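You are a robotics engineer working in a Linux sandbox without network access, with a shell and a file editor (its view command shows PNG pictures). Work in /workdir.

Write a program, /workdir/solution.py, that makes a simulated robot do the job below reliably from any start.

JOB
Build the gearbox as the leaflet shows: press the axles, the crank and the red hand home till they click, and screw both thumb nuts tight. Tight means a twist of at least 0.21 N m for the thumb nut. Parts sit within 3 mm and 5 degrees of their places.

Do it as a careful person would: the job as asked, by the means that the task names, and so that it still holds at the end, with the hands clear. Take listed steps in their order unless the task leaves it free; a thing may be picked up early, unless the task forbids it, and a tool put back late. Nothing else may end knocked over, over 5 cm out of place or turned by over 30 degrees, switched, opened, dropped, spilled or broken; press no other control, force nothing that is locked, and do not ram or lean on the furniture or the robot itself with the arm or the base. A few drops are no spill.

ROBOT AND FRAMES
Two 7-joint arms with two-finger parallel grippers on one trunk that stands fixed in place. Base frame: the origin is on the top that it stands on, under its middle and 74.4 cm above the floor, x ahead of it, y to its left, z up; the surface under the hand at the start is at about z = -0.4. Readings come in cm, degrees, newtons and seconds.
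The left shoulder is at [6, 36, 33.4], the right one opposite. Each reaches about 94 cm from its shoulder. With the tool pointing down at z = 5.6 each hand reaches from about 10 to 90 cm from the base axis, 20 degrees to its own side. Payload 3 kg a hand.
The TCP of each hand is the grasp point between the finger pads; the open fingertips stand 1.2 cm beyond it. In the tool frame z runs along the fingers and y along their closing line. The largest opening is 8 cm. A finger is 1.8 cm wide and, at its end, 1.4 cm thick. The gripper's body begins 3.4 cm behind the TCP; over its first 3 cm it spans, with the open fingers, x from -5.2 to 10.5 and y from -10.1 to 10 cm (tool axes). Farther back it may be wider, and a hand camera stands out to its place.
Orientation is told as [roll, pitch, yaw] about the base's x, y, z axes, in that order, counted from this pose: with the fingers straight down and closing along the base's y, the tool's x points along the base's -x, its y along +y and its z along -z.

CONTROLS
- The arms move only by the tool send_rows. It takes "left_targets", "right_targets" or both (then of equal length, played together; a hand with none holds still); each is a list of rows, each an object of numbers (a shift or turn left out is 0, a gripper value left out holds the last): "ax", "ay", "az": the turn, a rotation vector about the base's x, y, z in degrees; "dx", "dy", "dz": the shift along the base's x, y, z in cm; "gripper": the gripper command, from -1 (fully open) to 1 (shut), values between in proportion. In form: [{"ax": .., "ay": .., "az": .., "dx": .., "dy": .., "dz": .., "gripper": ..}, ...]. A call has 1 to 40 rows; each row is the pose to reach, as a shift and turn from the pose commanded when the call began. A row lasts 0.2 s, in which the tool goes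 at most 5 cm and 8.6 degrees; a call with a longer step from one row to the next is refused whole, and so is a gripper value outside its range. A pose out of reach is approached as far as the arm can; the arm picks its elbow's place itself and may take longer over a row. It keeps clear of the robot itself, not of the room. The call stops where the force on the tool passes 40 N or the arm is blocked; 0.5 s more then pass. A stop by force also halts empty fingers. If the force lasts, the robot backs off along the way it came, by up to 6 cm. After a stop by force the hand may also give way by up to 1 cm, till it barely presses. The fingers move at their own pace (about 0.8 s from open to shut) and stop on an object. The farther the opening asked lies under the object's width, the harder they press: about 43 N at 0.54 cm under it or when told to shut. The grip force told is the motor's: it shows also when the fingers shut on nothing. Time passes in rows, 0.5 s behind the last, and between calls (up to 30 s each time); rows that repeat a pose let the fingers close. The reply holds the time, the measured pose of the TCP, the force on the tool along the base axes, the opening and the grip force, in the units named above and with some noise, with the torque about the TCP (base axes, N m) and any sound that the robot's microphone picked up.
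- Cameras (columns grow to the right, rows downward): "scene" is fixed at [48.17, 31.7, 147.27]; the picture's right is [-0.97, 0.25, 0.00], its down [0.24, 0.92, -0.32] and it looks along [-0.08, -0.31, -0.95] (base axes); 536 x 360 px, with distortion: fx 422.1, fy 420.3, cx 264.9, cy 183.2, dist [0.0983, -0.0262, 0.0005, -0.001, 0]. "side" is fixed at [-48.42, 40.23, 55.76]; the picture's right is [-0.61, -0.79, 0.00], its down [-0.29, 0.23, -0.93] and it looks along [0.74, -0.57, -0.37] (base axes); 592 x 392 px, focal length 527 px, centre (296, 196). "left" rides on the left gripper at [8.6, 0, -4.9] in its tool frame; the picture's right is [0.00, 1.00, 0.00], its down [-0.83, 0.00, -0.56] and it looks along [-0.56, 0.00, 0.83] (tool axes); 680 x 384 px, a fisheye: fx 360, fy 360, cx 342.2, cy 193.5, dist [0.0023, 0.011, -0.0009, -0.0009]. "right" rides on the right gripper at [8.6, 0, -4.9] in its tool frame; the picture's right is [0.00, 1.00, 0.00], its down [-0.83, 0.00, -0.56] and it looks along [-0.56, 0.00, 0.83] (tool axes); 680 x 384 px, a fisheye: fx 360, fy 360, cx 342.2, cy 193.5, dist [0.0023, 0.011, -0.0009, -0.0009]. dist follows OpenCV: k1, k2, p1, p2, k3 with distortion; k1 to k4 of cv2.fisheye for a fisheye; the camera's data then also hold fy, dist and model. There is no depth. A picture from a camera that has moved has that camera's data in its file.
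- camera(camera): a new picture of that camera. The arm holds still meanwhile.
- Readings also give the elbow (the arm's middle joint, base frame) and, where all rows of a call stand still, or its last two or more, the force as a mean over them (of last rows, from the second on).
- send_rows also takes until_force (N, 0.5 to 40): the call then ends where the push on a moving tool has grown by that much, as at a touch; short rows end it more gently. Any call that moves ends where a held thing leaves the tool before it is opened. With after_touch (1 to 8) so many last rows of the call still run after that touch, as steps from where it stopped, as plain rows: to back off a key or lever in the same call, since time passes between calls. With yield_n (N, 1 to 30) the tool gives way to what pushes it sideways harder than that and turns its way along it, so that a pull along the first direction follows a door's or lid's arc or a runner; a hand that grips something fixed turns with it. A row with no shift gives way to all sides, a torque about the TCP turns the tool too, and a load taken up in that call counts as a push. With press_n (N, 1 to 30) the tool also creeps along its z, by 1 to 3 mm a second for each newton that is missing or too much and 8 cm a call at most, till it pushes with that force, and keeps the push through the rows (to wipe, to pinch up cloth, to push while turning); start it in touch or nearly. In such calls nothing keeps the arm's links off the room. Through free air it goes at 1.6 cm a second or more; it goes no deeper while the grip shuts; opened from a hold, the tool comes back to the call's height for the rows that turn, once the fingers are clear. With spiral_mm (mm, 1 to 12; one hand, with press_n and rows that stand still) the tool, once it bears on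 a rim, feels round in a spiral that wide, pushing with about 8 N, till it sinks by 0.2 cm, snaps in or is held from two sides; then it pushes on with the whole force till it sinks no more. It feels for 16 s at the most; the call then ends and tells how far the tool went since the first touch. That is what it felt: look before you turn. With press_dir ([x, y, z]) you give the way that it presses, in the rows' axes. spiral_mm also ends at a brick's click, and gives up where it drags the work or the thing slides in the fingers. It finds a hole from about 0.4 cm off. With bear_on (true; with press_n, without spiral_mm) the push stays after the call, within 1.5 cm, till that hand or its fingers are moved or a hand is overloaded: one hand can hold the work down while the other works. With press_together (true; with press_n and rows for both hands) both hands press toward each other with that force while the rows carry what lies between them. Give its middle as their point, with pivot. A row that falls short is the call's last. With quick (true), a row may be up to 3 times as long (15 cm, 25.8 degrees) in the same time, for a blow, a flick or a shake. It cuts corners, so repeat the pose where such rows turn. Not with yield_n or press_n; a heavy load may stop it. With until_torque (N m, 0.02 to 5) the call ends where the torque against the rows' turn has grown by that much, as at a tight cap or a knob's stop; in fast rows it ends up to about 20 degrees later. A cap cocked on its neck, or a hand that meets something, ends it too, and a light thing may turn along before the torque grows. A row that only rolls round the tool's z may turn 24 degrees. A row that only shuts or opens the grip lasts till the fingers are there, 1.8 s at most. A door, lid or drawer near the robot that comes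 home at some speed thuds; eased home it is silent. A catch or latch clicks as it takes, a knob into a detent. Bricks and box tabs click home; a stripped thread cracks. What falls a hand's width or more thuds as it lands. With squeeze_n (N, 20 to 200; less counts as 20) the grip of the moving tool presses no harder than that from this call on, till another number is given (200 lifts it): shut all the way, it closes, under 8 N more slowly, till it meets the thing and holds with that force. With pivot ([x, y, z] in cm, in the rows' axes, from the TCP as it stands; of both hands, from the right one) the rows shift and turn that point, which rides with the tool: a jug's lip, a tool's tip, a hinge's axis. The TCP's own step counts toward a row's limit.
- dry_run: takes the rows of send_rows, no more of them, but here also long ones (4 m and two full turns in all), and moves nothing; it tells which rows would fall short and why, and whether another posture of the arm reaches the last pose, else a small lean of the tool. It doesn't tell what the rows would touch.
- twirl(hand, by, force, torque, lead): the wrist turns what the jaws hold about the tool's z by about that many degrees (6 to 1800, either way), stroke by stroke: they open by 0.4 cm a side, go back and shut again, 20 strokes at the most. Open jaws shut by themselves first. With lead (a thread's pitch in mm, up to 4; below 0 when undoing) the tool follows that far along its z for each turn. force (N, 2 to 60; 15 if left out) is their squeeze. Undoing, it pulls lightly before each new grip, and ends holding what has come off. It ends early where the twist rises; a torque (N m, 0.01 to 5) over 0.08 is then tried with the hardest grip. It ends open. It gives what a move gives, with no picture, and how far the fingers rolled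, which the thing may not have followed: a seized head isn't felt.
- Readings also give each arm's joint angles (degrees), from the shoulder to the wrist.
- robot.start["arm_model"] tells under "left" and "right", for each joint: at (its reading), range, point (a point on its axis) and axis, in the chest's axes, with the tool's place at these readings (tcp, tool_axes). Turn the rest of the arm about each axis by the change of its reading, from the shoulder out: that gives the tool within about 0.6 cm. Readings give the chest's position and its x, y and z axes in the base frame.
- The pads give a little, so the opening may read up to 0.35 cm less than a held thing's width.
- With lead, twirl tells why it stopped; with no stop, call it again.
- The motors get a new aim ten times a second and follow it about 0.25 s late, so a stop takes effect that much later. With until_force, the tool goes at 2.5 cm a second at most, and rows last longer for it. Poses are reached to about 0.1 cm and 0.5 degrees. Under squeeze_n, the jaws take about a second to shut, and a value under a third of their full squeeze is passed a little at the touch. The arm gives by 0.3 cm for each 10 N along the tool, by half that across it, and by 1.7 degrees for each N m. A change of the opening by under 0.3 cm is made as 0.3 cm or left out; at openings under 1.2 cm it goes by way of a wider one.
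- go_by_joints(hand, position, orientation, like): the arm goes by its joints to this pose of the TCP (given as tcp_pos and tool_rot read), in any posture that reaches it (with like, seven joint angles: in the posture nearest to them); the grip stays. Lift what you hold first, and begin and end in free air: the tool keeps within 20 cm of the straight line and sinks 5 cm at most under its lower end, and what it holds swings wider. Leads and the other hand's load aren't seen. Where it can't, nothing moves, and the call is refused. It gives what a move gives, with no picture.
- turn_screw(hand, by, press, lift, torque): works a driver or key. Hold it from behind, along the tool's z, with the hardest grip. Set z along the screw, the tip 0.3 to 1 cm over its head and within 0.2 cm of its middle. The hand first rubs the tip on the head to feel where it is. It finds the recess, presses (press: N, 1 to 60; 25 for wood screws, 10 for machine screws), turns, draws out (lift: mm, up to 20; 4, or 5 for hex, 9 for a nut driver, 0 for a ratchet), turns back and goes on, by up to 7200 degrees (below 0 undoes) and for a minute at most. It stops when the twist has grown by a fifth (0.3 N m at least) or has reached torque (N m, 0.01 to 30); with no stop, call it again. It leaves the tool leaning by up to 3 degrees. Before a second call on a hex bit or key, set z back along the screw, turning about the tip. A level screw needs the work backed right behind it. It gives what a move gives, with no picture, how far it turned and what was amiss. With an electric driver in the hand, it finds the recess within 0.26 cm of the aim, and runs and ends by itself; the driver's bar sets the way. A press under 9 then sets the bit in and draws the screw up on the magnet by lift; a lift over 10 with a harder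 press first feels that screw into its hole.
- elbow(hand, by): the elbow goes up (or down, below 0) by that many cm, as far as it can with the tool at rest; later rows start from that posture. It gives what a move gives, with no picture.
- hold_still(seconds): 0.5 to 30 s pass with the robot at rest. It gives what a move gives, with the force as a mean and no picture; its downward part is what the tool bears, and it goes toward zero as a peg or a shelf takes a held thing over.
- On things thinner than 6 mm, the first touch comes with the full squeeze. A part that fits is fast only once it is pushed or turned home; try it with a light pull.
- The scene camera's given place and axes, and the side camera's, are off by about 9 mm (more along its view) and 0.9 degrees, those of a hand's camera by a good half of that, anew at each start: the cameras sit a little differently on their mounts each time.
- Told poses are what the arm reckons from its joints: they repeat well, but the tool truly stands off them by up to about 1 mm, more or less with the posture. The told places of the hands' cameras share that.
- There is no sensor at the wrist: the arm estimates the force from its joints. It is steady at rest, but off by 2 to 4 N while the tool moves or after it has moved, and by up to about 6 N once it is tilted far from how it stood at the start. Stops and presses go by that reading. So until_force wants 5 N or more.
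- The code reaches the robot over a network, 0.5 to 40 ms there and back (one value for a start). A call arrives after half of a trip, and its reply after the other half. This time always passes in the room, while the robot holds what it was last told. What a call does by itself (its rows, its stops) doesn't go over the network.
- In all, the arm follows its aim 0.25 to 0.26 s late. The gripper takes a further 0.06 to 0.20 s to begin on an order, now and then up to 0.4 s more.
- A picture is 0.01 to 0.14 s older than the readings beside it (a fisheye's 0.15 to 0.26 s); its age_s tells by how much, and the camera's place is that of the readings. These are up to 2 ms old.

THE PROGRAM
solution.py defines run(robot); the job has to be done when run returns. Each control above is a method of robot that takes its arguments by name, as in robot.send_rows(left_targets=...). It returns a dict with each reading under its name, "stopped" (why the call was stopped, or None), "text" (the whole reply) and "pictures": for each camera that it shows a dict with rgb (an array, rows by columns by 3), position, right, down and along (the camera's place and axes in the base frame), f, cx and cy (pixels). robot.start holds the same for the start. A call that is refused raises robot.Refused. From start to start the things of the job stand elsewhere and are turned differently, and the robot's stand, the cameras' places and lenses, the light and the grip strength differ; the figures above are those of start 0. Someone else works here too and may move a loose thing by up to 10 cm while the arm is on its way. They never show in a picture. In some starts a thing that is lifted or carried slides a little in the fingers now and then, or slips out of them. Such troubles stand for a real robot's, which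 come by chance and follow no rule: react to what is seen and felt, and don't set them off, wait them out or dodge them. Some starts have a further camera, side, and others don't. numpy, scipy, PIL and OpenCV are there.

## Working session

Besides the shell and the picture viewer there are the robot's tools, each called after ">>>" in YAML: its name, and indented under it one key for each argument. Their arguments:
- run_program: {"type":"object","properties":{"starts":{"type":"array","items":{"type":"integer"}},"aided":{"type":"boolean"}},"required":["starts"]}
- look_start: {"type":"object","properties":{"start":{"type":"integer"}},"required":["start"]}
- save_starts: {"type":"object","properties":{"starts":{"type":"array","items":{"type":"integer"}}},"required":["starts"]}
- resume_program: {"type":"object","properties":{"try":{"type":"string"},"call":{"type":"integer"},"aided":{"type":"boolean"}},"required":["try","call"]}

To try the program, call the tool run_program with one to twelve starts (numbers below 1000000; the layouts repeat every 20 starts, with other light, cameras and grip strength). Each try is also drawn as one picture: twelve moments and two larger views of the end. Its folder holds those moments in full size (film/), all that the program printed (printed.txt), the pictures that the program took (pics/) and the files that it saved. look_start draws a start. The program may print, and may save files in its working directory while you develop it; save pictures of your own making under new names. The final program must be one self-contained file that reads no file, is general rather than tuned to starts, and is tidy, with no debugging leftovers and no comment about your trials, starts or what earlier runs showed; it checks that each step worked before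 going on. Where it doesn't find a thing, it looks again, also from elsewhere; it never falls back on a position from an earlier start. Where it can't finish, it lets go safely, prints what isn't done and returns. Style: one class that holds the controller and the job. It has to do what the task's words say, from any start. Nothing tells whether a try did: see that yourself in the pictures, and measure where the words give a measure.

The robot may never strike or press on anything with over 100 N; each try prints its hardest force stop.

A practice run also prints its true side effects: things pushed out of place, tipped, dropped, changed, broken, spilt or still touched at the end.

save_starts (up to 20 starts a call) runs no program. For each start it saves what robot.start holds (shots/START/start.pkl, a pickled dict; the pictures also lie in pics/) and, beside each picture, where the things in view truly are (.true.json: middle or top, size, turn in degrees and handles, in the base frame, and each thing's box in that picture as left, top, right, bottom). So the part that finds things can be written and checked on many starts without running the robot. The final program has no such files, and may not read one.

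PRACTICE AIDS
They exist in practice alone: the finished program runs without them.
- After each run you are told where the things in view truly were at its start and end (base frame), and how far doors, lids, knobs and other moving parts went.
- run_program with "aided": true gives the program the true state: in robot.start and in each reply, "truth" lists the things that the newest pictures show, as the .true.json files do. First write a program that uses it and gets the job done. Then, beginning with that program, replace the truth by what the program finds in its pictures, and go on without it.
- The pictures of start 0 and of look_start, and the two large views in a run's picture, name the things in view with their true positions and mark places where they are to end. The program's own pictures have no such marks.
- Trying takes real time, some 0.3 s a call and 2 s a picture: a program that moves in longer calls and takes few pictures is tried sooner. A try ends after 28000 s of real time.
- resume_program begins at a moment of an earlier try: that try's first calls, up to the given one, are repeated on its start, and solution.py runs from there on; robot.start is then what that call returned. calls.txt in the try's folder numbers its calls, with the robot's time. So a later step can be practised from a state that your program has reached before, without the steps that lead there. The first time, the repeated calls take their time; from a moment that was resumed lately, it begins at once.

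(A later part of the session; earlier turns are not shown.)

```bash
cd /workdir; r=$(ls -d runs/* | tail -1); grep -v "^right\|^chest" $r/printed.txt | sed 's/  */ /g' | cut -c1-190
```

```text
 #702 l send {'until_force': 6} [25.45 -4.2 11.68] [ 0.1 0.1 -88.1] F [-0.4 -0.7 -1.1] Tz 0.05 op 0.0 33.3 the force on the tool changed by as much as was asked 
 #704 look ([53.4, 12.3, 0.4], -32.0, 0, [-0.4, 1.2])
 #705 l send [25.45 -4.2 11.68] [ 0.1 0.1 -88.1] F [-0.2 -0.7 -1.3] Tz 0.05 op 0.0 33.4 
 #706 l send [25.45 -4.2 11.67] [ 0.1 0.1 -88.1] F [-0.3 -0.7 -1.5] Tz 0.05 op 3.9 0.1 
 #707 l send [25.42 -4.17 11.66] [ 0. -0.2 44.8] F [ 0.3 -0.7 -0.8] Tz 0.03 op 3.9 0.0 
 t 897.4 real 28 [ 70.4 7.3 -5.9 147.8 1.4 25.1 108. ]
 #708 l send {'squeeze_n': 20} [25.43 -4.17 11.68] [ 0. -0.1 44.6] F [-1.2 0.1 1.7] Tz -0.02 op 0.0 0.1 
 #709 l send {'until_torque': 0.12} [25.44 -4.17 11.68] [ 0. -0.1 29.5] F [ 0.1 0.6 -0.6] Tz 0.01 op 0.0 0.0 the torque grew by the amount asked 
 t 900.8 real 37 [ 67.7 7.2 -3.3 147.8 0.8 25. 93.1]
 #711 look ([53.4, 12.3, 0.4], -32.0, 0, [-0.4, 1.2])
 #712 l send [25.44 -4.19 11.68] [ 0. -0.1 29.2] F [ 0.1 0.6 -0.7] Tz 0.02 op 3.9 0.0 
 #714 look ([53.4, 12.3, 0.4], -32.0, 0, [-0.4, 1.2])
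 #715 l send [25.42 -4.2 11.67] [ 0. -0.1 -3.9] F [-0.1 -1. -0.6] Tz 0.09 op 3.9 0.0 
 t 905.6 real 53 [ 63.7 7.2 0.5 147.9 -0.2 24.9 60.5]
 #716 l send {'squeeze_n': 200} [25.43 -4.19 11.68] [ 0. -0.1 -3.5] F [-0.6 0.3 0.6] Tz 0.01 op 0.0 33.1 
 #717 l send [25.43 -4.19 11.68] [ 0. 0. -6.5] F [-0.1 -0.3 -1.3] Tz 0.01 op 0.0 32.8 
 t 907.8 real 62 [ 63.3 7.2 0.8 147.9 -0.3 24.9 58. ]
 #718 l send [25.43 -4.19 11.68] [ 0. 0. -9.4] F [-0.1 -0.3 -0.3] Tz 0.04 op 0.0 33.8 
 t 909.0 real 68 [ 63. 7.2 1.2 147.9 -0.4 24.9 55.1]
 #719 l send [25.42 -4.2 11.68] [ 0. 0. -12.4] F [ 0.2 -0.2 -0.5] Tz 0.1 op 0.0 32.8 
 t 910.1 real 75 [ 62.6 7.2 1.5 147.9 -0.5 24.9 52.1]
 #720 l send [25.42 -4.2 11.68] [ 0. 0. -15.6] F [ 0.4 -0.5 -0.8] Tz 0.05 op 0.0 32.8 
 t 911.2 real 81 [ 62.2 7.2 1.9 147.9 -0.6 24.9 49. ]
 #721 l send [25.41 -4.21 11.68] [ 0. 0. -18.5] F [-0.1 -0.5 -0.6] Tz -0.01 op 0.0 33.3 
 t 912.3 real 88 [ 61.9 7.2 2.2 147.9 -0.7 24.9 46.2]
 #722 l send [25.41 -4.21 11.68] [ 0. 0. -21.7] F [ 0. -1.2 -0.5] Tz -0.02 op 0.0 33.2 
 t 913.4 real 95 [ 61.5 7.2 2.6 147.9 -0.7 24.9 43.1]
 #723 l send [25.41 -4.21 11.68] [ 0. 0. -24.4] F [-0.2 -1. 0.1] Tz 0.08 op 0.0 33.6 
 t 914.5 real 100 [ 61.2 7.2 2.9 147.9 -0.8 24.9 40.4]
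 #724 l send [25.41 -4.21 11.68] [ 0. 0. -27.3] F [-0.6 -0.2 -0.9] Tz 0.02 op 0.0 34.0 
 t 915.7 real 106 [ 60.8 7.2 3.3 147.9 -0.9 24.9 37.6]
 #725 l send [25.4 -4.21 11.68] [ 0. 0. -30.8] F [ 0. -0.3 -0.9] Tz 0.07 op 0.0 32.9 
 t 916.8 real 112 [ 60.4 7.2 3.7 147.8 -1. 24.9 34.2]
 #726 l send [25.4 -4.22 11.68] [ 0. 0. -33.5] F [-0.2 0. -1. ] Tz -0.08 op 0.0 33.3 
 t 917.9 real 118 [ 60.1 7.2 4. 147.8 -1.1 24.9 31.5]
 #727 l send [25.4 -4.21 11.68] [ 0. 0. -36.8] F [ 0.2 -0.2 -0.3] Tz -0.01 op 0.0 33.3 
 t 919.0 real 123 [ 59.7 7.2 4.3 147.8 -1.3 24.9 28.4]
 #728 l send [25.4 -4.22 11.68] [ 0. 0. -39.5] F [-0.5 0.6 0.1] Tz -0.07 op 0.0 33.5 
 t 920.1 real 128 [ 59.4 7.2 4.7 147.8 -1.4 24.9 25.7]
 #729 l send [25.4 -4.22 11.68] [ 0. 0. -42.3] F [-0.4 -0.3 -0.3] Tz -0.03 op 0.0 33.5 
 t 921.3 real 133 [ 59. 7.2 5. 147.8 -1.5 24.9 23. ]
 #730 l send [25.5 -4.2 11.68] [ 0. 0. -45.7] F [-0.1 -0.9 0. ] Tz 0.0 op 0.0 33.5 
 t 922.4 real 138 [ 58.6 7.3 5.3 147.8 -1.5 25. 19.5]
 #732 look ([53.4, 12.3, 0.4], -32.0, 0, [-0.4, 1.2])
time: 923.6
left_tcp_pos: [25.46, -4.18, 11.69]
left_tool_rot: [0.0, 0.0, -45.7]
left_ft_force: [-0.3, -0.7, -0.2]
left_mean force: [-0.2, -0.7, -0.18]
left_wrist_torque: [0.1, 0.08, -0.01]
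left_opening: 0.0
left_finger_force: 33.2
left_joint angles: [58.6, 7.2, 5.3, 147.8, -1.6, 25.0, 19.6]
left_elbow: [11.69, 25.3, 63.7]
 #733 l send [25.46 -4.18 11.69] [ 0. 0. -45.7] F [-0.2 -0.7 -0.1] Tz -0.01 op 3.9 0.1 
 #735 look ([53.4, 12.3, 0.4], -32.0, 0, [-0.4, 1.2])
END real 143
 
```

```bash
cd /workdir && ls && ls src dev runs && wc -l src/* && cat src/10_head.py src/15_things.py src/16_init.py src/18_kinds.py
```

```text
data
dev
mk.sh
pics
runs
shots
solution.py
src
start0
v
dev:
aid.py
base.py
collect.py
ed.py
geo.py
kin.py
mont.py
off.py
patch.py
replay.py
resume.txt
seq.py
sum.sh
t_find.py
t_plan.py
t_plan2.py
tail.py

runs:
002_start0
003_start3
004_start3
005_start3
006_start18
007_start18
008_start16
009_start3
010_start0
010_start1
010_start10
010_start11
010_start12
010_start2
010_start3
010_start4
010_start5
010_start6
010_start7
010_start8
011_start13
011_start14
011_start15
011_start16
011_start17
011_start18
011_start19
012_start6
013_start3
014_start0
015_start10
015_start4
016_start0
017_start0
017_start16
017_start18
018_start0
019_start0
020_start0
021_start0
022_start0
023_start0
024_start0
025_start0

src:
10_head.py
15_things.py
16_init.py
18_kinds.py
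20_see.py
22_fit.py
24_find.py
30_kin.py
40_survey.py
50_handle.py
   51 src/10_head.py
   25 src/15_things.py
   37 src/16_init.py
   48 src/18_kinds.py
   70 src/20_see.py
  108 src/22_fit.py
   94 src/24_find.py
  343 src/30_kin.py
  107 src/40_survey.py
  234 src/50_handle.py
 1117 total
"""Builds the gearbox of the leaflet with two arms and their hand cameras.

Lengths are in cm, angles in degrees and forces in N. Places are in the robot's base frame,
and a pose is a 4 x 4 matrix.
"""
from itertools import islice, product
from types import SimpleNamespace

import cv2
import numpy as np
from scipy.optimize import least_squares, minimize
from scipy.sparse.csgraph import dijkstra
from scipy.spatial import ConvexHull
from scipy.spatial.transform import Rotation


class GearboxBuilder:
    """The controller (kinematics, collision checks, moves, vision) and the assembly job."""

    # ------------------------------------------------------------------ the robot
    HANDS = ("left", "right")
    SIDE = {"left": 1, "right": -1}
    DOWN = np.diag([-1.0, 1.0, -1.0, 1.0])
    # Modified Denavit-Hartenberg rows: length, sine of the twist, offset.
    LINKS = ((0, 0, 0), (0, -1, 0), (0, 1, 31.6), (8.25, 1, 0), (-8.25, -1, 38.4), (0, 1, 0), (8.8, 1, 0))
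    TOOL_LENGTH = 20.7
    JOINT_SIGN = {"left": np.array([-1, 1, -1, -1, -1, -1, -1]), "right": np.array([1, 1, 1, -1, 1, -1, 1])}
    JOINT_ZERO = np.array([0, 0, 0, 0, 0, 180, 0])
    # Balls that cover an arm: link, centre in the link's frame, radius.
    ARM = np.array([
        (0, -1, 0, -28.4, 9.5), (0, -7, 0, -29, 9), (1, 0, -7.5, 0, 6), (1, 0, -3, -6, 5.5), (1, 0, 0, -12, 6),
        (1, 0, 0, -18, 7.5), (2, 0, 0, 0, 6), (2, 0, 0, 7.5, 6), (2, 0, -7, 3, 6), (2, 0, -12, 0, 6),
        (2, 0, -17, 0, 6), (3, 0, 0, -10, 6), (3, 0, 0, -6, 5), (3, 8, 6, 0, 5.5), (3, 8, 0, 0, 5.5),
        (4, -8, 9.5, 0, 6), (4, 0, 0, 6, 5.5), (4, -8, 6, 0, 5.5), (4, -8.25, 16.4, 0, 6), (5, 0, 7.5, 0, 5.5),
        (5, 0, 4, -17, 4), (6, 0, 0, 0, 5), (6, 8.8, -1, 0, 4.8), (6, 8.8, 3.5, 0, 5.2), (7, 0, 0, 7, 4.8)])
    # Balls that cover the gripper's body and its camera, in the tool frame.
    PALM = np.array(
        [(0, y, -5.7, 2.3) for y in range(-8, 9, 2)] + [(0, y, -9.5, 3.0) for y in (-7.4, -3.7, 0, 3.7, 7.4)]
        + [(x, y, -4.4, 1.0) for x in (-1, 1) for y in (-9.2, 9.2)]
        + [(0, -6.5, -13, 2.8), (0, 6.5, -13, 2.8), (9.3, 0, -6.0, 2.3), (5.5, 0, -7.5, 1.5), (-4.0, 0, -7.2, 2.4)])
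    MAST = np.array(
        [(0, 0, 1, 6.2), (0, 0, 5, 6.0)] + [(x, y, 11.2, 2.2) for x in (3.5, 6.8) for y in (-1.5, 1.5)]
        + [(-4.5, 0, 11.5, 3.5), (-9.5, 0, 12, 4.5)] + [(-0.21 * z, 0, 12 + z, 3.0) for z in range(0, 90, 4)])
    # Corners of a generous hull round one finger, from its pad outward.
    FINGER = np.array([(x, y, z) for x in (-1.4, 1.4) for y, z in ((-0.2, 1.6), (1.9, 1.6), (-0.2, -3.4), (3.6, -3.4))])
    # The corner of each open finger that faces the camera, and the middle of the pads along the tool.
    TIPS = {"neutral": [np.array([(0.87, 4.05 * side, 0.93), (0.87, 5.45 * side, 0.93), (0.87, 5.45 * side, -0.55)])
                        for side in (1, -1)]}
    PAD = 0.35
    GIVE = 0.03
    MOST_STRAIN = 4.0

    # ------------------------------------------------------------------ the things
    # A colour is where all its rows are positive. A row weighs log(R/G), log(G/B) and log brightness,
    # each taken relative to the table's wood, and adds a constant.
    COLOURS = {
        "any": ((0, 0, 0, 1),),
        "wood": ((1, 0, 0, .06), (-1, 0, 0, .06), (0, 1, 0, .1), (0, -1, 0, .1)),
        "beech": ((1, .2, 0, -.052), (-1, 0, 0, .2), (-1, .6, 0, .075), (0, -1, -.15, .27)),
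        "grey": ((-.5, -.85, 0, -.17), (0, 1, 0, .55), (1, -.6, 0, .2), (-1, .6, 0, .09), (0, 0, .3, .3)),
        "neutral": ((-.5, -.85, 0, -.1), (0, 1, 0, .55)),
        "blue": ((0, -1, 0, -.5),),
        "green": ((-1, .6, 0, -.3),),
        "orange": ((1, -.17, 0, -.22), (-.4, 1, 0, .2), (.6, .5, .1, -.15)),
        "red": ((1, -.6, 0, -.48), (.4, -1, 0, -.2)),
        "brass": ((0, 1, .15, -.27), (-1, .17, 0, .2), (1, 0, 0, .2)),
        "brown": ((1, -.6, 0, -.085), (-1, .6, 0, .35), (0, 0, -.3, -.04), (-1, 0, 0, .36)),
        "black": ((0, -.3, -.3, -.35), (1, -.6, 0, .2), (-1, .6, 0, .12), (0, 1, 0, .6), (0, -1, 0, .3))}
    PLATE = 2.0
    HOLES = (-8.175, -2.725, 2.725, 8.175)
    STUDS = (-14.48, 14.48)
    STUD_TOP = 10.8
    # The map of the table has cells of 1 cm and reaches this far each way from the robot.
    MAP = 130
    # The leaflet leans back from its lower edge by at least this slope, and is no higher than this.
    LEAN, LEAFLET_TOP = 0.4, 28.5
    # The leaflet's steps: the part, its place along the base, the height of its foot over the table
    # where it meets its hole or pin and where it is home, and how it goes on.
    STEPS = (
        [("axle", x, 2.0, 0.8, "press") for x in HOLES]
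        + [(f"{size} collar", x, 8.1, 2.0, "slide") for size, x in zip(("short", "short", "medium", "tall"), HOLES)]
        + [("pinion", HOLES[0], 8.1, 3.0, "slide"), ("white gear", HOLES[1], 8.1, 3.0, "mesh"),
           ("blue gear", HOLES[2], 8.1, 4.1, "mesh"), ("green gear", HOLES[3], 8.1, 5.2, "mesh")]
        + [("sleeve", x, 10.8, 2.0, "slide") for x in STUDS]
        + [("bridge", 0.0, 10.8, 7.35, "slide"), ("ring", HOLES[3], 10.5, 8.35, "slide")]
        + [("nut", x, 10.8, 8.35, "screw") for x in STUDS]
        + [("crank", HOLES[0], 9.9, 8.6, "press"), ("red hand", HOLES[3], 10.5, 9.25, "press")])

    class Setback(Exception):
        """A try at a step did not work out."""

    def __init__(self, robot):
        self.robot, self.state = robot, robot.start
        self.random = np.random.default_rng(0)
        model = robot.start["arm_model"]
        self.shoulder = {hand: np.add(robot.start["chest position"], model[hand]["point"][0]) for hand in self.HANDS}
        self.limits = {hand: np.array(model[hand]["range"]) for hand in self.HANDS}
        self.seating = {hand: np.eye(4) for hand in self.HANDS}
        self.aim = {hand: self.tool(hand) for hand in self.HANDS}
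        self.barred = {hand: [] for hand in self.HANDS}
        self.tints = {hand: [] for hand in self.HANDS}
        self.kinds = self.catalogue()
        self.parts, self.base = [], None
        self.steps = [SimpleNamespace(name=name, x=x, entry=entry, home=home, how=how)
                      for name, x, entry, home, how in self.STEPS]
        self.table = -0.5
        self.wood = np.zeros((2 * self.MAP, 2 * self.MAP), np.uint8)
        self.margin = np.full(self.wood.shape, -99.0)
        self.free = np.array([(self.shoulder[hand] + 14 * self.toward(angle) - (back, 0, 0))[:2]
                              for hand in self.HANDS for angle in range(0, 360, 45) for back in (0, 20)])
        self.walls = None
        for hand in self.HANDS:
            self.widen_room(self.robot_balls(hand, self.joints(hand))[:, :2])

    # ================================================================== the kit
    def catalogue(self):
        """Every kind of thing: its coloured solids (z is its axis, 0 its foot) and the ways it can lie."""
        cylinder, box = self.cylinder, self.box

        def kind(count, shape, hold=(0, 0), rests=((0, 0),), turns=1, rough=0.0, lift=0.0, shifts=(0,),
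                 skews=range(-75, 91, 15)):
            corners = np.vstack([np.vstack(solids) for solids in shape.values()])
            poses = [self.pose(pitch=pitch, roll=roll) for pitch, roll in rests]
            colour, solids = next(iter(shape.items()))
            cue = np.vstack(solids)
            return SimpleNamespace(
                count=count, shape=shape, grip=hold[0], width=hold[1], turns=turns, rough=rough, corners=corners, colour=colour,
                shifts=shifts, skews=skews,
                rests=[self.raised(pose, lift - self.apply(pose, corners)[:, 2].min()) for pose in poses],
                middle=(np.vstack(solids[0]).mean(0) + (cue.min(0) + cue.max(0)) / 2) / 2,
                area=ConvexHull(cue, qhull_options="QJ").area / 4)

        def turned(colour, *steps):
            return {colour: [cylinder(radius, 0, top) for radius, top in steps]}

        label = box((9.5, 15.5), (-4.7, -2.9), (self.PLATE + 0.04,))
        pointer = np.array([(x, y, z) for x, y in ((0.9, 0.4), (0.9, -0.4), (2.35, 0)) for z in (0, 0.45)])
        bearings = [cylinder(0.97 if 5 < abs(x) < 10 else 0.46, 1, 1, x) for x in self.HOLES + self.STUDS]
        return {
            "base": kind(1, {"green": [label], "orange": [label * (-1, 1, 1)],
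                             "grey": [box((-16.5, 16.5), (-5, 5), (self.PLATE,))],
                             "black": [cylinder(0.43, self.PLATE, self.PLATE, x) for x in self.HOLES]},
                         turns=2, lift=self.PLATE),
            "holder": kind(1, {"beech": [box((-8, 8), (-2.5, 2.5), (0, 3))]}, turns=2, rough=0.2),
            "axle": kind(4, {"grey": [cylinder(0.39, 7.43, 7.43)]}, (5.8, 0.8), lift=8.03),
            "short collar": kind(2, turned("brass", (0.9, 1.0)), (1.0, 1.8)),
            "medium collar": kind(1, turned("brass", (0.9, 2.1)), (1.5, 1.8)),
            "tall collar": kind(1, turned("brass", (0.9, 3.2)), (2.5, 1.8)),
            "pinion": kind(1, turned("orange", (1.85, 1), (0.9, 5.6), (0.5, 6.85)), (4.6, 1.8), rough=0.15),
            "white gear": kind(1, turned("grey", (3.55, 1), (1.05, 4.3)), (3.4, 2.1), rough=0.2),
            "blue gear": kind(1, turned("blue", (3.55, 1), (1.05, 3.2)), (3.1, 2.1), rough=0.2),
            "green gear": kind(1, turned("green", (3.55, 1), (0.9, 4.05), (0.5, 5.3)), (3.1, 1.8), rough=0.2),
            "sleeve": kind(2, turned("black", (1.1, 5.35)), (4.7, 2.2)),
            "bridge": kind(1, {"brown": [box((-16.45, 16.45), (-1.58, 1.58), (0, 1))], "any": bearings}, (1.0, 3.2),
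                           turns=2, rough=0.05, shifts=(0, 3, -3, 6, -6), skews=(0,)),
            "ring": kind(1, turned("brass", (2.5, 0.9)), (1.0, 5.0)),
            "nut": kind(2, {"brass": [cylinder(1.48, 0.5, 1.6), cylinder(0.7, 0, 0.6)]}, (1.2, 3.0)),
            "crank": kind(1, {"orange": [cylinder(1.1, 0, 1.6), box((0, 3.92), (-0.65, 0.65), (0, 0.6))],
                              "black": [cylinder(0.57, 0.6, 2.8, 3.33)]}, (1.1, 2.2), ((6.5, 90), (6.5, -90)), turns=8,
                          skews=(0, 20, -20)),
            "red hand": kind(1, {"red": [cylinder(1.1, 0, 1.6), pointer]}, (1.1, 2.2), turns=12, skews=(0, 20, -20))}
```

```bash
cd /workdir && cat src/20_see.py src/22_fit.py src/24_find.py
```

```text
    # ================================================================== pictures
    def view(self, hand, picture, tool, opening):
        """A picture with its camera's told pose, and its colours measured against the table's wood."""
        rgb = picture["rgb"]
        told = np.eye(4)
        told[:3] = np.transpose([picture[key] for key in ("right", "down", "along", "position")])
        lens = np.array([[picture["f"], 0, picture["cx"]], [0, picture["fy"], picture["cy"]], [0, 0, 1]])
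        view = SimpleNamespace(hand=hand, tool=tool, told=told, lens=lens, dist=np.array(picture["dist"], float),
                               rgb=rgb, masks={},
                               border=np.pad(np.zeros(np.subtract(rgb.shape[:2], 8), np.uint8), 4, constant_values=1))
        view.hidden = view.border.copy()
        for side in (1, -1):
            finger = self.apply(tool, (self.FINGER + (0, opening / 2, 0)) * (1, side, 1))
            cv2.fillConvexPoly(view.hidden, cv2.convexHull(self.project(view, finger).astype(np.int32)), 1)
        logs = np.log(cv2.GaussianBlur(rgb.astype(np.float32), (0, 0), 0.8) + 4)
        tint = np.dstack([logs[..., :2] - logs[..., 1:], logs.mean(2)])
        view.tint = (tint - self.wood_tint(view, tint)).astype(np.float32)
        return view

    def wood_tint(self, view, tint):
        """How the table looks in a picture: at first its commonest warm colour just ahead of the robot."""
        pixels = np.argwhere(view.hidden[::4, ::4] == 0) * 4
        samples, known = tint[tuple(pixels.T)], self.tints[view.hand]
        if known:
            wood, radii = np.median(known, 0), (0.08, 0.06)
        else:
            wood, radii = np.array([0.21, 0.39, 4.4]), (0.2, 0.14, 0.1, 0.06)
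            distance = np.linalg.norm(self.cast(view, pixels[:, ::-1], self.table) - (30, 0, 0), axis=1)
            samples = samples[distance < np.quantile(distance, 0.2)]
        for radius in radii:
            near = np.linalg.norm(samples[:, :2] - wood[:2], axis=1) < radius
            if near.sum() > 100:
                wood = np.median(samples[near], 0)
        known.append(wood)
        return wood

    def mask(self, view, colour):
        if colour not in view.masks:
            rows = np.array(self.COLOURS[colour], np.float32)
            view.masks[colour] = (rows[:, :3] @ view.tint.reshape(-1, 3).T + rows[:, 3:] > 0).all(0).reshape(
                view.tint.shape[:2]).astype(np.uint8)
        return view.masks[colour]

    def camera(self, view):
        """Where the camera truly was: its told pose, corrected by how it sits on its mount."""
        return view.told @ self.seating[view.hand]

    def project(self, view, points, camera=None):
        camera = self.camera(view) if camera is None else camera
        local = (np.reshape(points, (-1, 3)) - camera[:3, 3]) @ camera[:3, :3]
        off_axis = np.hypot(local[:, 0], local[:, 1]) + 1e-9
        angle = np.minimum(np.arctan2(off_axis, local[:, 2]), 1.6)
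        bent = angle * np.polyval(np.r_[view.dist[::-1], 1], angle ** 2)
        return local[:, :2] * (bent / off_axis)[:, None] * view.lens.diagonal()[:2] + view.lens[:2, 2]

    def rays(self, view, pixels):
        flat = cv2.fisheye.undistortPoints(np.reshape(pixels, (-1, 1, 2)).astype(float), view.lens, view.dist)
        rays = np.c_[flat[:, 0], np.ones(len(flat))] @ self.camera(view)[:3, :3].T
        return rays / np.linalg.norm(rays, axis=1)[:, None]

    def cast(self, view, pixels, height):
        """Where the pixels' rays meet a level plane."""
        eye, rays = self.camera(view)[:3, 3], self.rays(view, pixels)
        return eye + rays * (height - eye[2]) / np.minimum(rays[:, 2:], -1e-3)

    @staticmethod
    def sample(image, pixels):
        """Values of an image at a grid of pixels."""
        return cv2.remap(image, pixels.astype(np.float32), None, cv2.INTER_LINEAR, borderMode=cv2.BORDER_REPLICATE)

    # ================================================================== outlines
    @staticmethod
    def cylinder(radius, low, high, x=0.0, corners=32):
        turn = np.linspace(0, 2 * np.pi, corners, endpoint=False)
        return np.array([(x + radius * np.cos(a), radius * np.sin(a), z) for z in {low, high} for a in turn])

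    @staticmethod
    def box(xs, ys, zs):
        return np.array(list(product(xs, ys, zs)), float)

    def outline(self, view, solids, camera):
        """Points on the outline of convex solids as the camera sees them, their pixels and outward normals."""
        eye = camera[:3, 3]
        sights = [(solid - eye) / np.linalg.norm(solid - eye, axis=1)[:, None] for solid in solids]
        axis = np.vstack(sights).mean(0)
        across = np.linalg.svd(axis[None])[2][1]
        plane = np.array([across, np.cross(axis, across)]) * view.lens[0, 0]
        rings = []
        for solid, sight in zip(solids, sights):
            flat = sight @ plane.T / np.maximum(sight @ axis, 0.02)[:, None]
            order = cv2.convexHull(flat.astype(np.float32), returnPoints=False)[:, 0]
            order = np.r_[order, order[0]]
            rings.append((solid[order], sight[order]))
        points, ahead = [], []
        for corners, sight in rings:
            run = np.r_[0, np.linalg.norm(np.diff(sight, axis=0), axis=1).cumsum()] * view.lens[0, 0]
            stops = np.arange(0.5, run[-1] - 0.2, max(1.5, run[-1] / 240))
            here, onward = (np.transpose([np.interp(at, run, column) for column in corners.T])
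                            for at in (stops, stops + 0.2))
            free = np.ones(len(here), bool)
            for _, other in rings:
                if other is not sight:
                    free &= ((here - eye) @ np.cross(other[:-1], other[1:]).T).min(1) < 1e-9
            points.append(here[free])
            ahead.append(onward[free])
        points = np.vstack(points)
        pixels = self.project(view, points, camera)
        along = self.project(view, np.vstack(ahead), camera) - pixels
        return points, pixels, along[:, ::-1] * (1, -1) / (np.linalg.norm(along, axis=1)[:, None] + 1e-12)

    def in_sight(self, view, pixels):
        height, width = view.hidden.shape
        column, row = np.clip(pixels, 0, (width - 1, height - 1)).astype(int).T
        return view.hidden[row, column] == 0

    def edges(self, view, shape, camera, reach):
        """Looks across a shape's outline, so many pixels each way, for the edge of its colour.

        Returns rows of point (3), normal (2), pixel of the edge (2), its offset and its strength.
        """
        found = [np.zeros((0, 9))]
        steps = np.arange(-reach - 3, reach + 3.1, 0.5)
        for colour, solids in shape.items():
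            points, pixels, normals = self.outline(view, solids, camera)
            seen = self.in_sight(view, pixels)
            if not seen.any():
                continue
            points, pixels, normals = points[seen], pixels[seen], normals[seen]
            lines = pixels[:, None] + steps[:, None] * normals[:, None]
            member = self.sample(self.mask(view, colour), lines).cumsum(1, dtype=float) / 6
            inner, outer = member[:, 6:-6] - member[:, :-12], member[:, 12:] - member[:, 6:-6]
            profile = self.sample(view.rgb, lines).astype(float)
            slope = np.linalg.norm(profile[:, 4:] - profile[:, :-4], axis=2)[:, 4:-4]
            contrast = slope / (np.linalg.norm(profile, axis=2).mean(1, keepdims=True) + 30)
            strength = inner - outer + inner * np.minimum(contrast / 0.2, 1)
            middle = steps[6:-6]
            best = (strength - 0.4 * np.abs(middle) / reach).argmax(1)
            weight = (slope ** 2 + 1) * np.maximum(1 - ((middle - middle[best, None]) / 2.5) ** 2, 0)
            offset = weight @ middle / weight.sum(1)
            found.append(np.c_[points, normals, pixels + offset[:, None] * normals, offset,
                               strength[np.arange(len(best)), best]])
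        return np.vstack(found)

    def adjust(self, views, shapes, cameras, spread, reaches):
        """Finds the values for which cameras(values), each in its shape's frame, see the outlines in place."""
        spread = np.array(spread, float)
        values, nudges = np.zeros(len(spread)), np.diag(spread)[spread > 0]
        for reach in reaches:
            matches = [self.edges(*each, reach) for each in zip(views, shapes, cameras(values))]
            matches = [rows[rows[:, 8] > 0.5] for rows in matches]

            def misses(trial):
                return np.concatenate([((self.project(view, rows[:, :3], camera) - rows[:, 5:7]) * rows[:, 3:5]).sum(1)
                                       for view, camera, rows in zip(views, cameras(trial), matches)])

            miss = misses(values)
            slopes = np.array([(misses(values + nudge / 1000) - miss) * 1000 for nudge in nudges])
            step, so_far = np.zeros(len(nudges)), values[spread > 0] / spread[spread > 0]
            for scale in np.array([1, 0.5, 0.25, 0.25]) * reach:
                weighted = slopes * 0.1 / (1 + ((miss + step @ slopes) / scale) ** 2)
                step = -np.linalg.solve(weighted @ slopes.T + np.eye(len(step)), weighted @ miss + so_far)
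            values = values + step @ nudges
        return values

    @staticmethod
    def nudged(pose, by):
        """A pose shifted by the first three values and turned about its own origin by the last three."""
        moved = pose.copy()
        moved[:3, :3] = cv2.Rodrigues(np.radians(by[3:6]))[0] @ pose[:3, :3]
        moved[:3, 3] += by[:3]
        return moved

    def fit(self, views, shape, pose, spread, reaches=(9, 5, 3)):
        """Moves a shape, by about the given spreads (three shifts, three turns), onto its outline in the views."""
        cameras = np.array([self.camera(view) for view in views])
        return self.nudged(pose, self.adjust(
            views, [shape] * len(views), lambda by: np.linalg.inv(self.nudged(pose, by)) @ cameras, spread, reaches))

    # ================================================================== finding things
    def agreement(self, view, kind, pose):
        """The share of a thing's visible outline that the picture bears out, or None if little of it is in sight."""
        core = kind.middle + np.clip(kind.corners - kind.middle, -4, 4)
        if self.in_sight(view, self.project(view, self.apply(pose, core))).mean() < 0.5:
            return None
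        camera = np.linalg.inv(pose) @ self.camera(view)
        slack = 1.0 + (0.04 + kind.rough) * view.lens[0, 0] / np.linalg.norm(camera[:3, 3] - kind.middle)
        rows = self.edges(view, kind.shape, camera, int(2 * slack) + 1)
        return float(np.sum(np.clip(rows[:, 8], 0, 1) * np.exp(-(rows[:, 7] / slack) ** 2)) / max(len(rows), 1))

    def belief(self, views, kind, pose):
        """How well the better views agree with a thing in a pose."""
        shares = sorted(share for share in (self.agreement(view, kind, pose) for view in views) if share is not None)
        best = shares[len(shares) // 3:]
        return sum(best) / (len(best) + 0.15)

    def blobs(self, view, kind):
        """Place and long direction of each patch that has a kind's colour and about its size."""
        count, labels, stats, centres = cv2.connectedComponentsWithStats(self.mask(view, kind.colour) & ~view.hidden)
        height = self.table + self.apply(kind.rests[0], kind.middle)[2]
        places = self.cast(view, np.nan_to_num(centres), height)
        distance = np.linalg.norm(places - self.camera(view)[:3, 3], axis=1)
        size = stats[:, 4] * (distance / view.lens[0, 0]) ** 2 / kind.area
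        likely = (stats[:, 4] > 20) & (size > 0.3) & (size < 3.5) & (distance < 70) & self.on_table(places)
        for index in np.flatnonzero(likely[1:]) + 1:
            spots = self.cast(view, cv2.findNonZero((labels == index).astype(np.uint8)), height)
            long_way = np.linalg.svd(spots - spots.mean(0), full_matrices=False)[2][0]
            run = (spots - places[index]) @ long_way
            yield distance[index], view, places[index] + long_way * (run.min() + run.max()) / 2, self.heading(long_way)

    def nearest_views(self, views, place, count):
        seeing = [view for view in views if self.in_sight(view, self.project(view, place))[0]]
        return sorted(seeing, key=lambda view: np.linalg.norm(view.told[:3, 3] - place))[:count]

    def candidates(self, views, name):
        """Every place where the pictures may show a thing of one kind, with its best pose there."""
        kind, found, tried = self.kinds[name], [], []
        for _, view, place, long_way in sorted((blob for view in views for blob in self.blobs(view, kind)),
                                               key=lambda blob: blob[0]):
            if (sum(self.apart(place, other) < 1.5 for other in tried) > 1
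                    or any(part.belief > 0.7 and self.apart(place, self.middle(part)) < 2 for part in found)):
                continue
            tried.append(place)
            trials = []
            for rest in kind.rests:
                turns = kind.turns if abs(rest[2, 2]) > 0.99 else 8
                spread = (1.5, 1.5, 0, 0, 0, 20 * (turns > 1))
                for turn in range(turns):
                    pose = self.pose((0, 0, self.table), long_way + turn * 360 / turns) @ rest
                    pose[:2, 3] += (place - self.apply(pose, kind.middle))[:2]
                    pose = self.fit([view], kind.shape, pose, spread, (14, 7, 4) if kind.area > 5 else (6, 3))
                    trials.append((self.agreement(view, kind, pose) or 0, pose, spread))
            share, pose, spread = max(trials, key=lambda trial: trial[0])
            if share > 0.3:
                near = self.nearest_views(views, place, 4)
                pose = self.fit(near, kind.shape, pose, np.add(spread, (0, 0, 0.05, 0, 0, 0)), (6, 4))
                found.append(SimpleNamespace(name=name, kind=kind, pose=pose, seat=None, belief=self.belief(near, kind, pose)))
        return found

    def middle(self, part):
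        return self.apply(part.pose, part.kind.middle)

    # ================================================================== the table
    def chart(self, view):
        """Enters the bare wood that a picture shows into the map of the table."""
        bare = cv2.erode(self.mask(view, "wood"), np.ones((5, 5)))
        pixels = np.argwhere(bare[::3, ::3])[:, ::-1] * 3
        if len(pixels):
            pixels = pixels[self.rays(view, pixels)[:, 2] < -0.45]
        if len(pixels):
            places = self.cast(view, pixels, self.table)
            self.wood[self.cells(places)] = 1
            self.widen_room(places[:, :2])

    def cells(self, places):
        index = np.clip(np.rint(places[..., :2]).astype(int) + self.MAP, 0, 2 * self.MAP - 1)
        return index[..., 0], index[..., 1]

    def outline_unknown(self):
        """Maps the distance from the wide stretches where no wood was seen; the leaflet stands in one of them."""
        grid = np.dstack(np.mgrid[-self.MAP:self.MAP, -self.MAP:self.MAP])
        covered = (grid @ self.walls[:, :2].T + self.walls[:, 2]).max(-1) < -2
        covered &= cv2.morphologyEx(self.wood, cv2.MORPH_CLOSE, np.ones((3, 3))) == 0
        covered &= (grid[..., 0] > 22) | (np.abs(grid[..., 1]) > 56)
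        wide = cv2.distanceTransform(covered.astype(np.uint8), cv2.DIST_L2, 5) > 8
        covered &= cv2.distanceTransform((~wide).astype(np.uint8), cv2.DIST_L2, 5) < 12
        self.margin = (cv2.distanceTransform((~covered).astype(np.uint8), cv2.DIST_L2, 5).clip(0, 99)
                       - cv2.distanceTransform(covered.astype(np.uint8), cv2.DIST_L2, 5))

    def on_table(self, places):
        inside = (places[:, :2] @ self.walls[:, :2].T + self.walls[:, 2]).max(1) < -2
        return inside & (self.margin[self.cells(places)] > 0)
```

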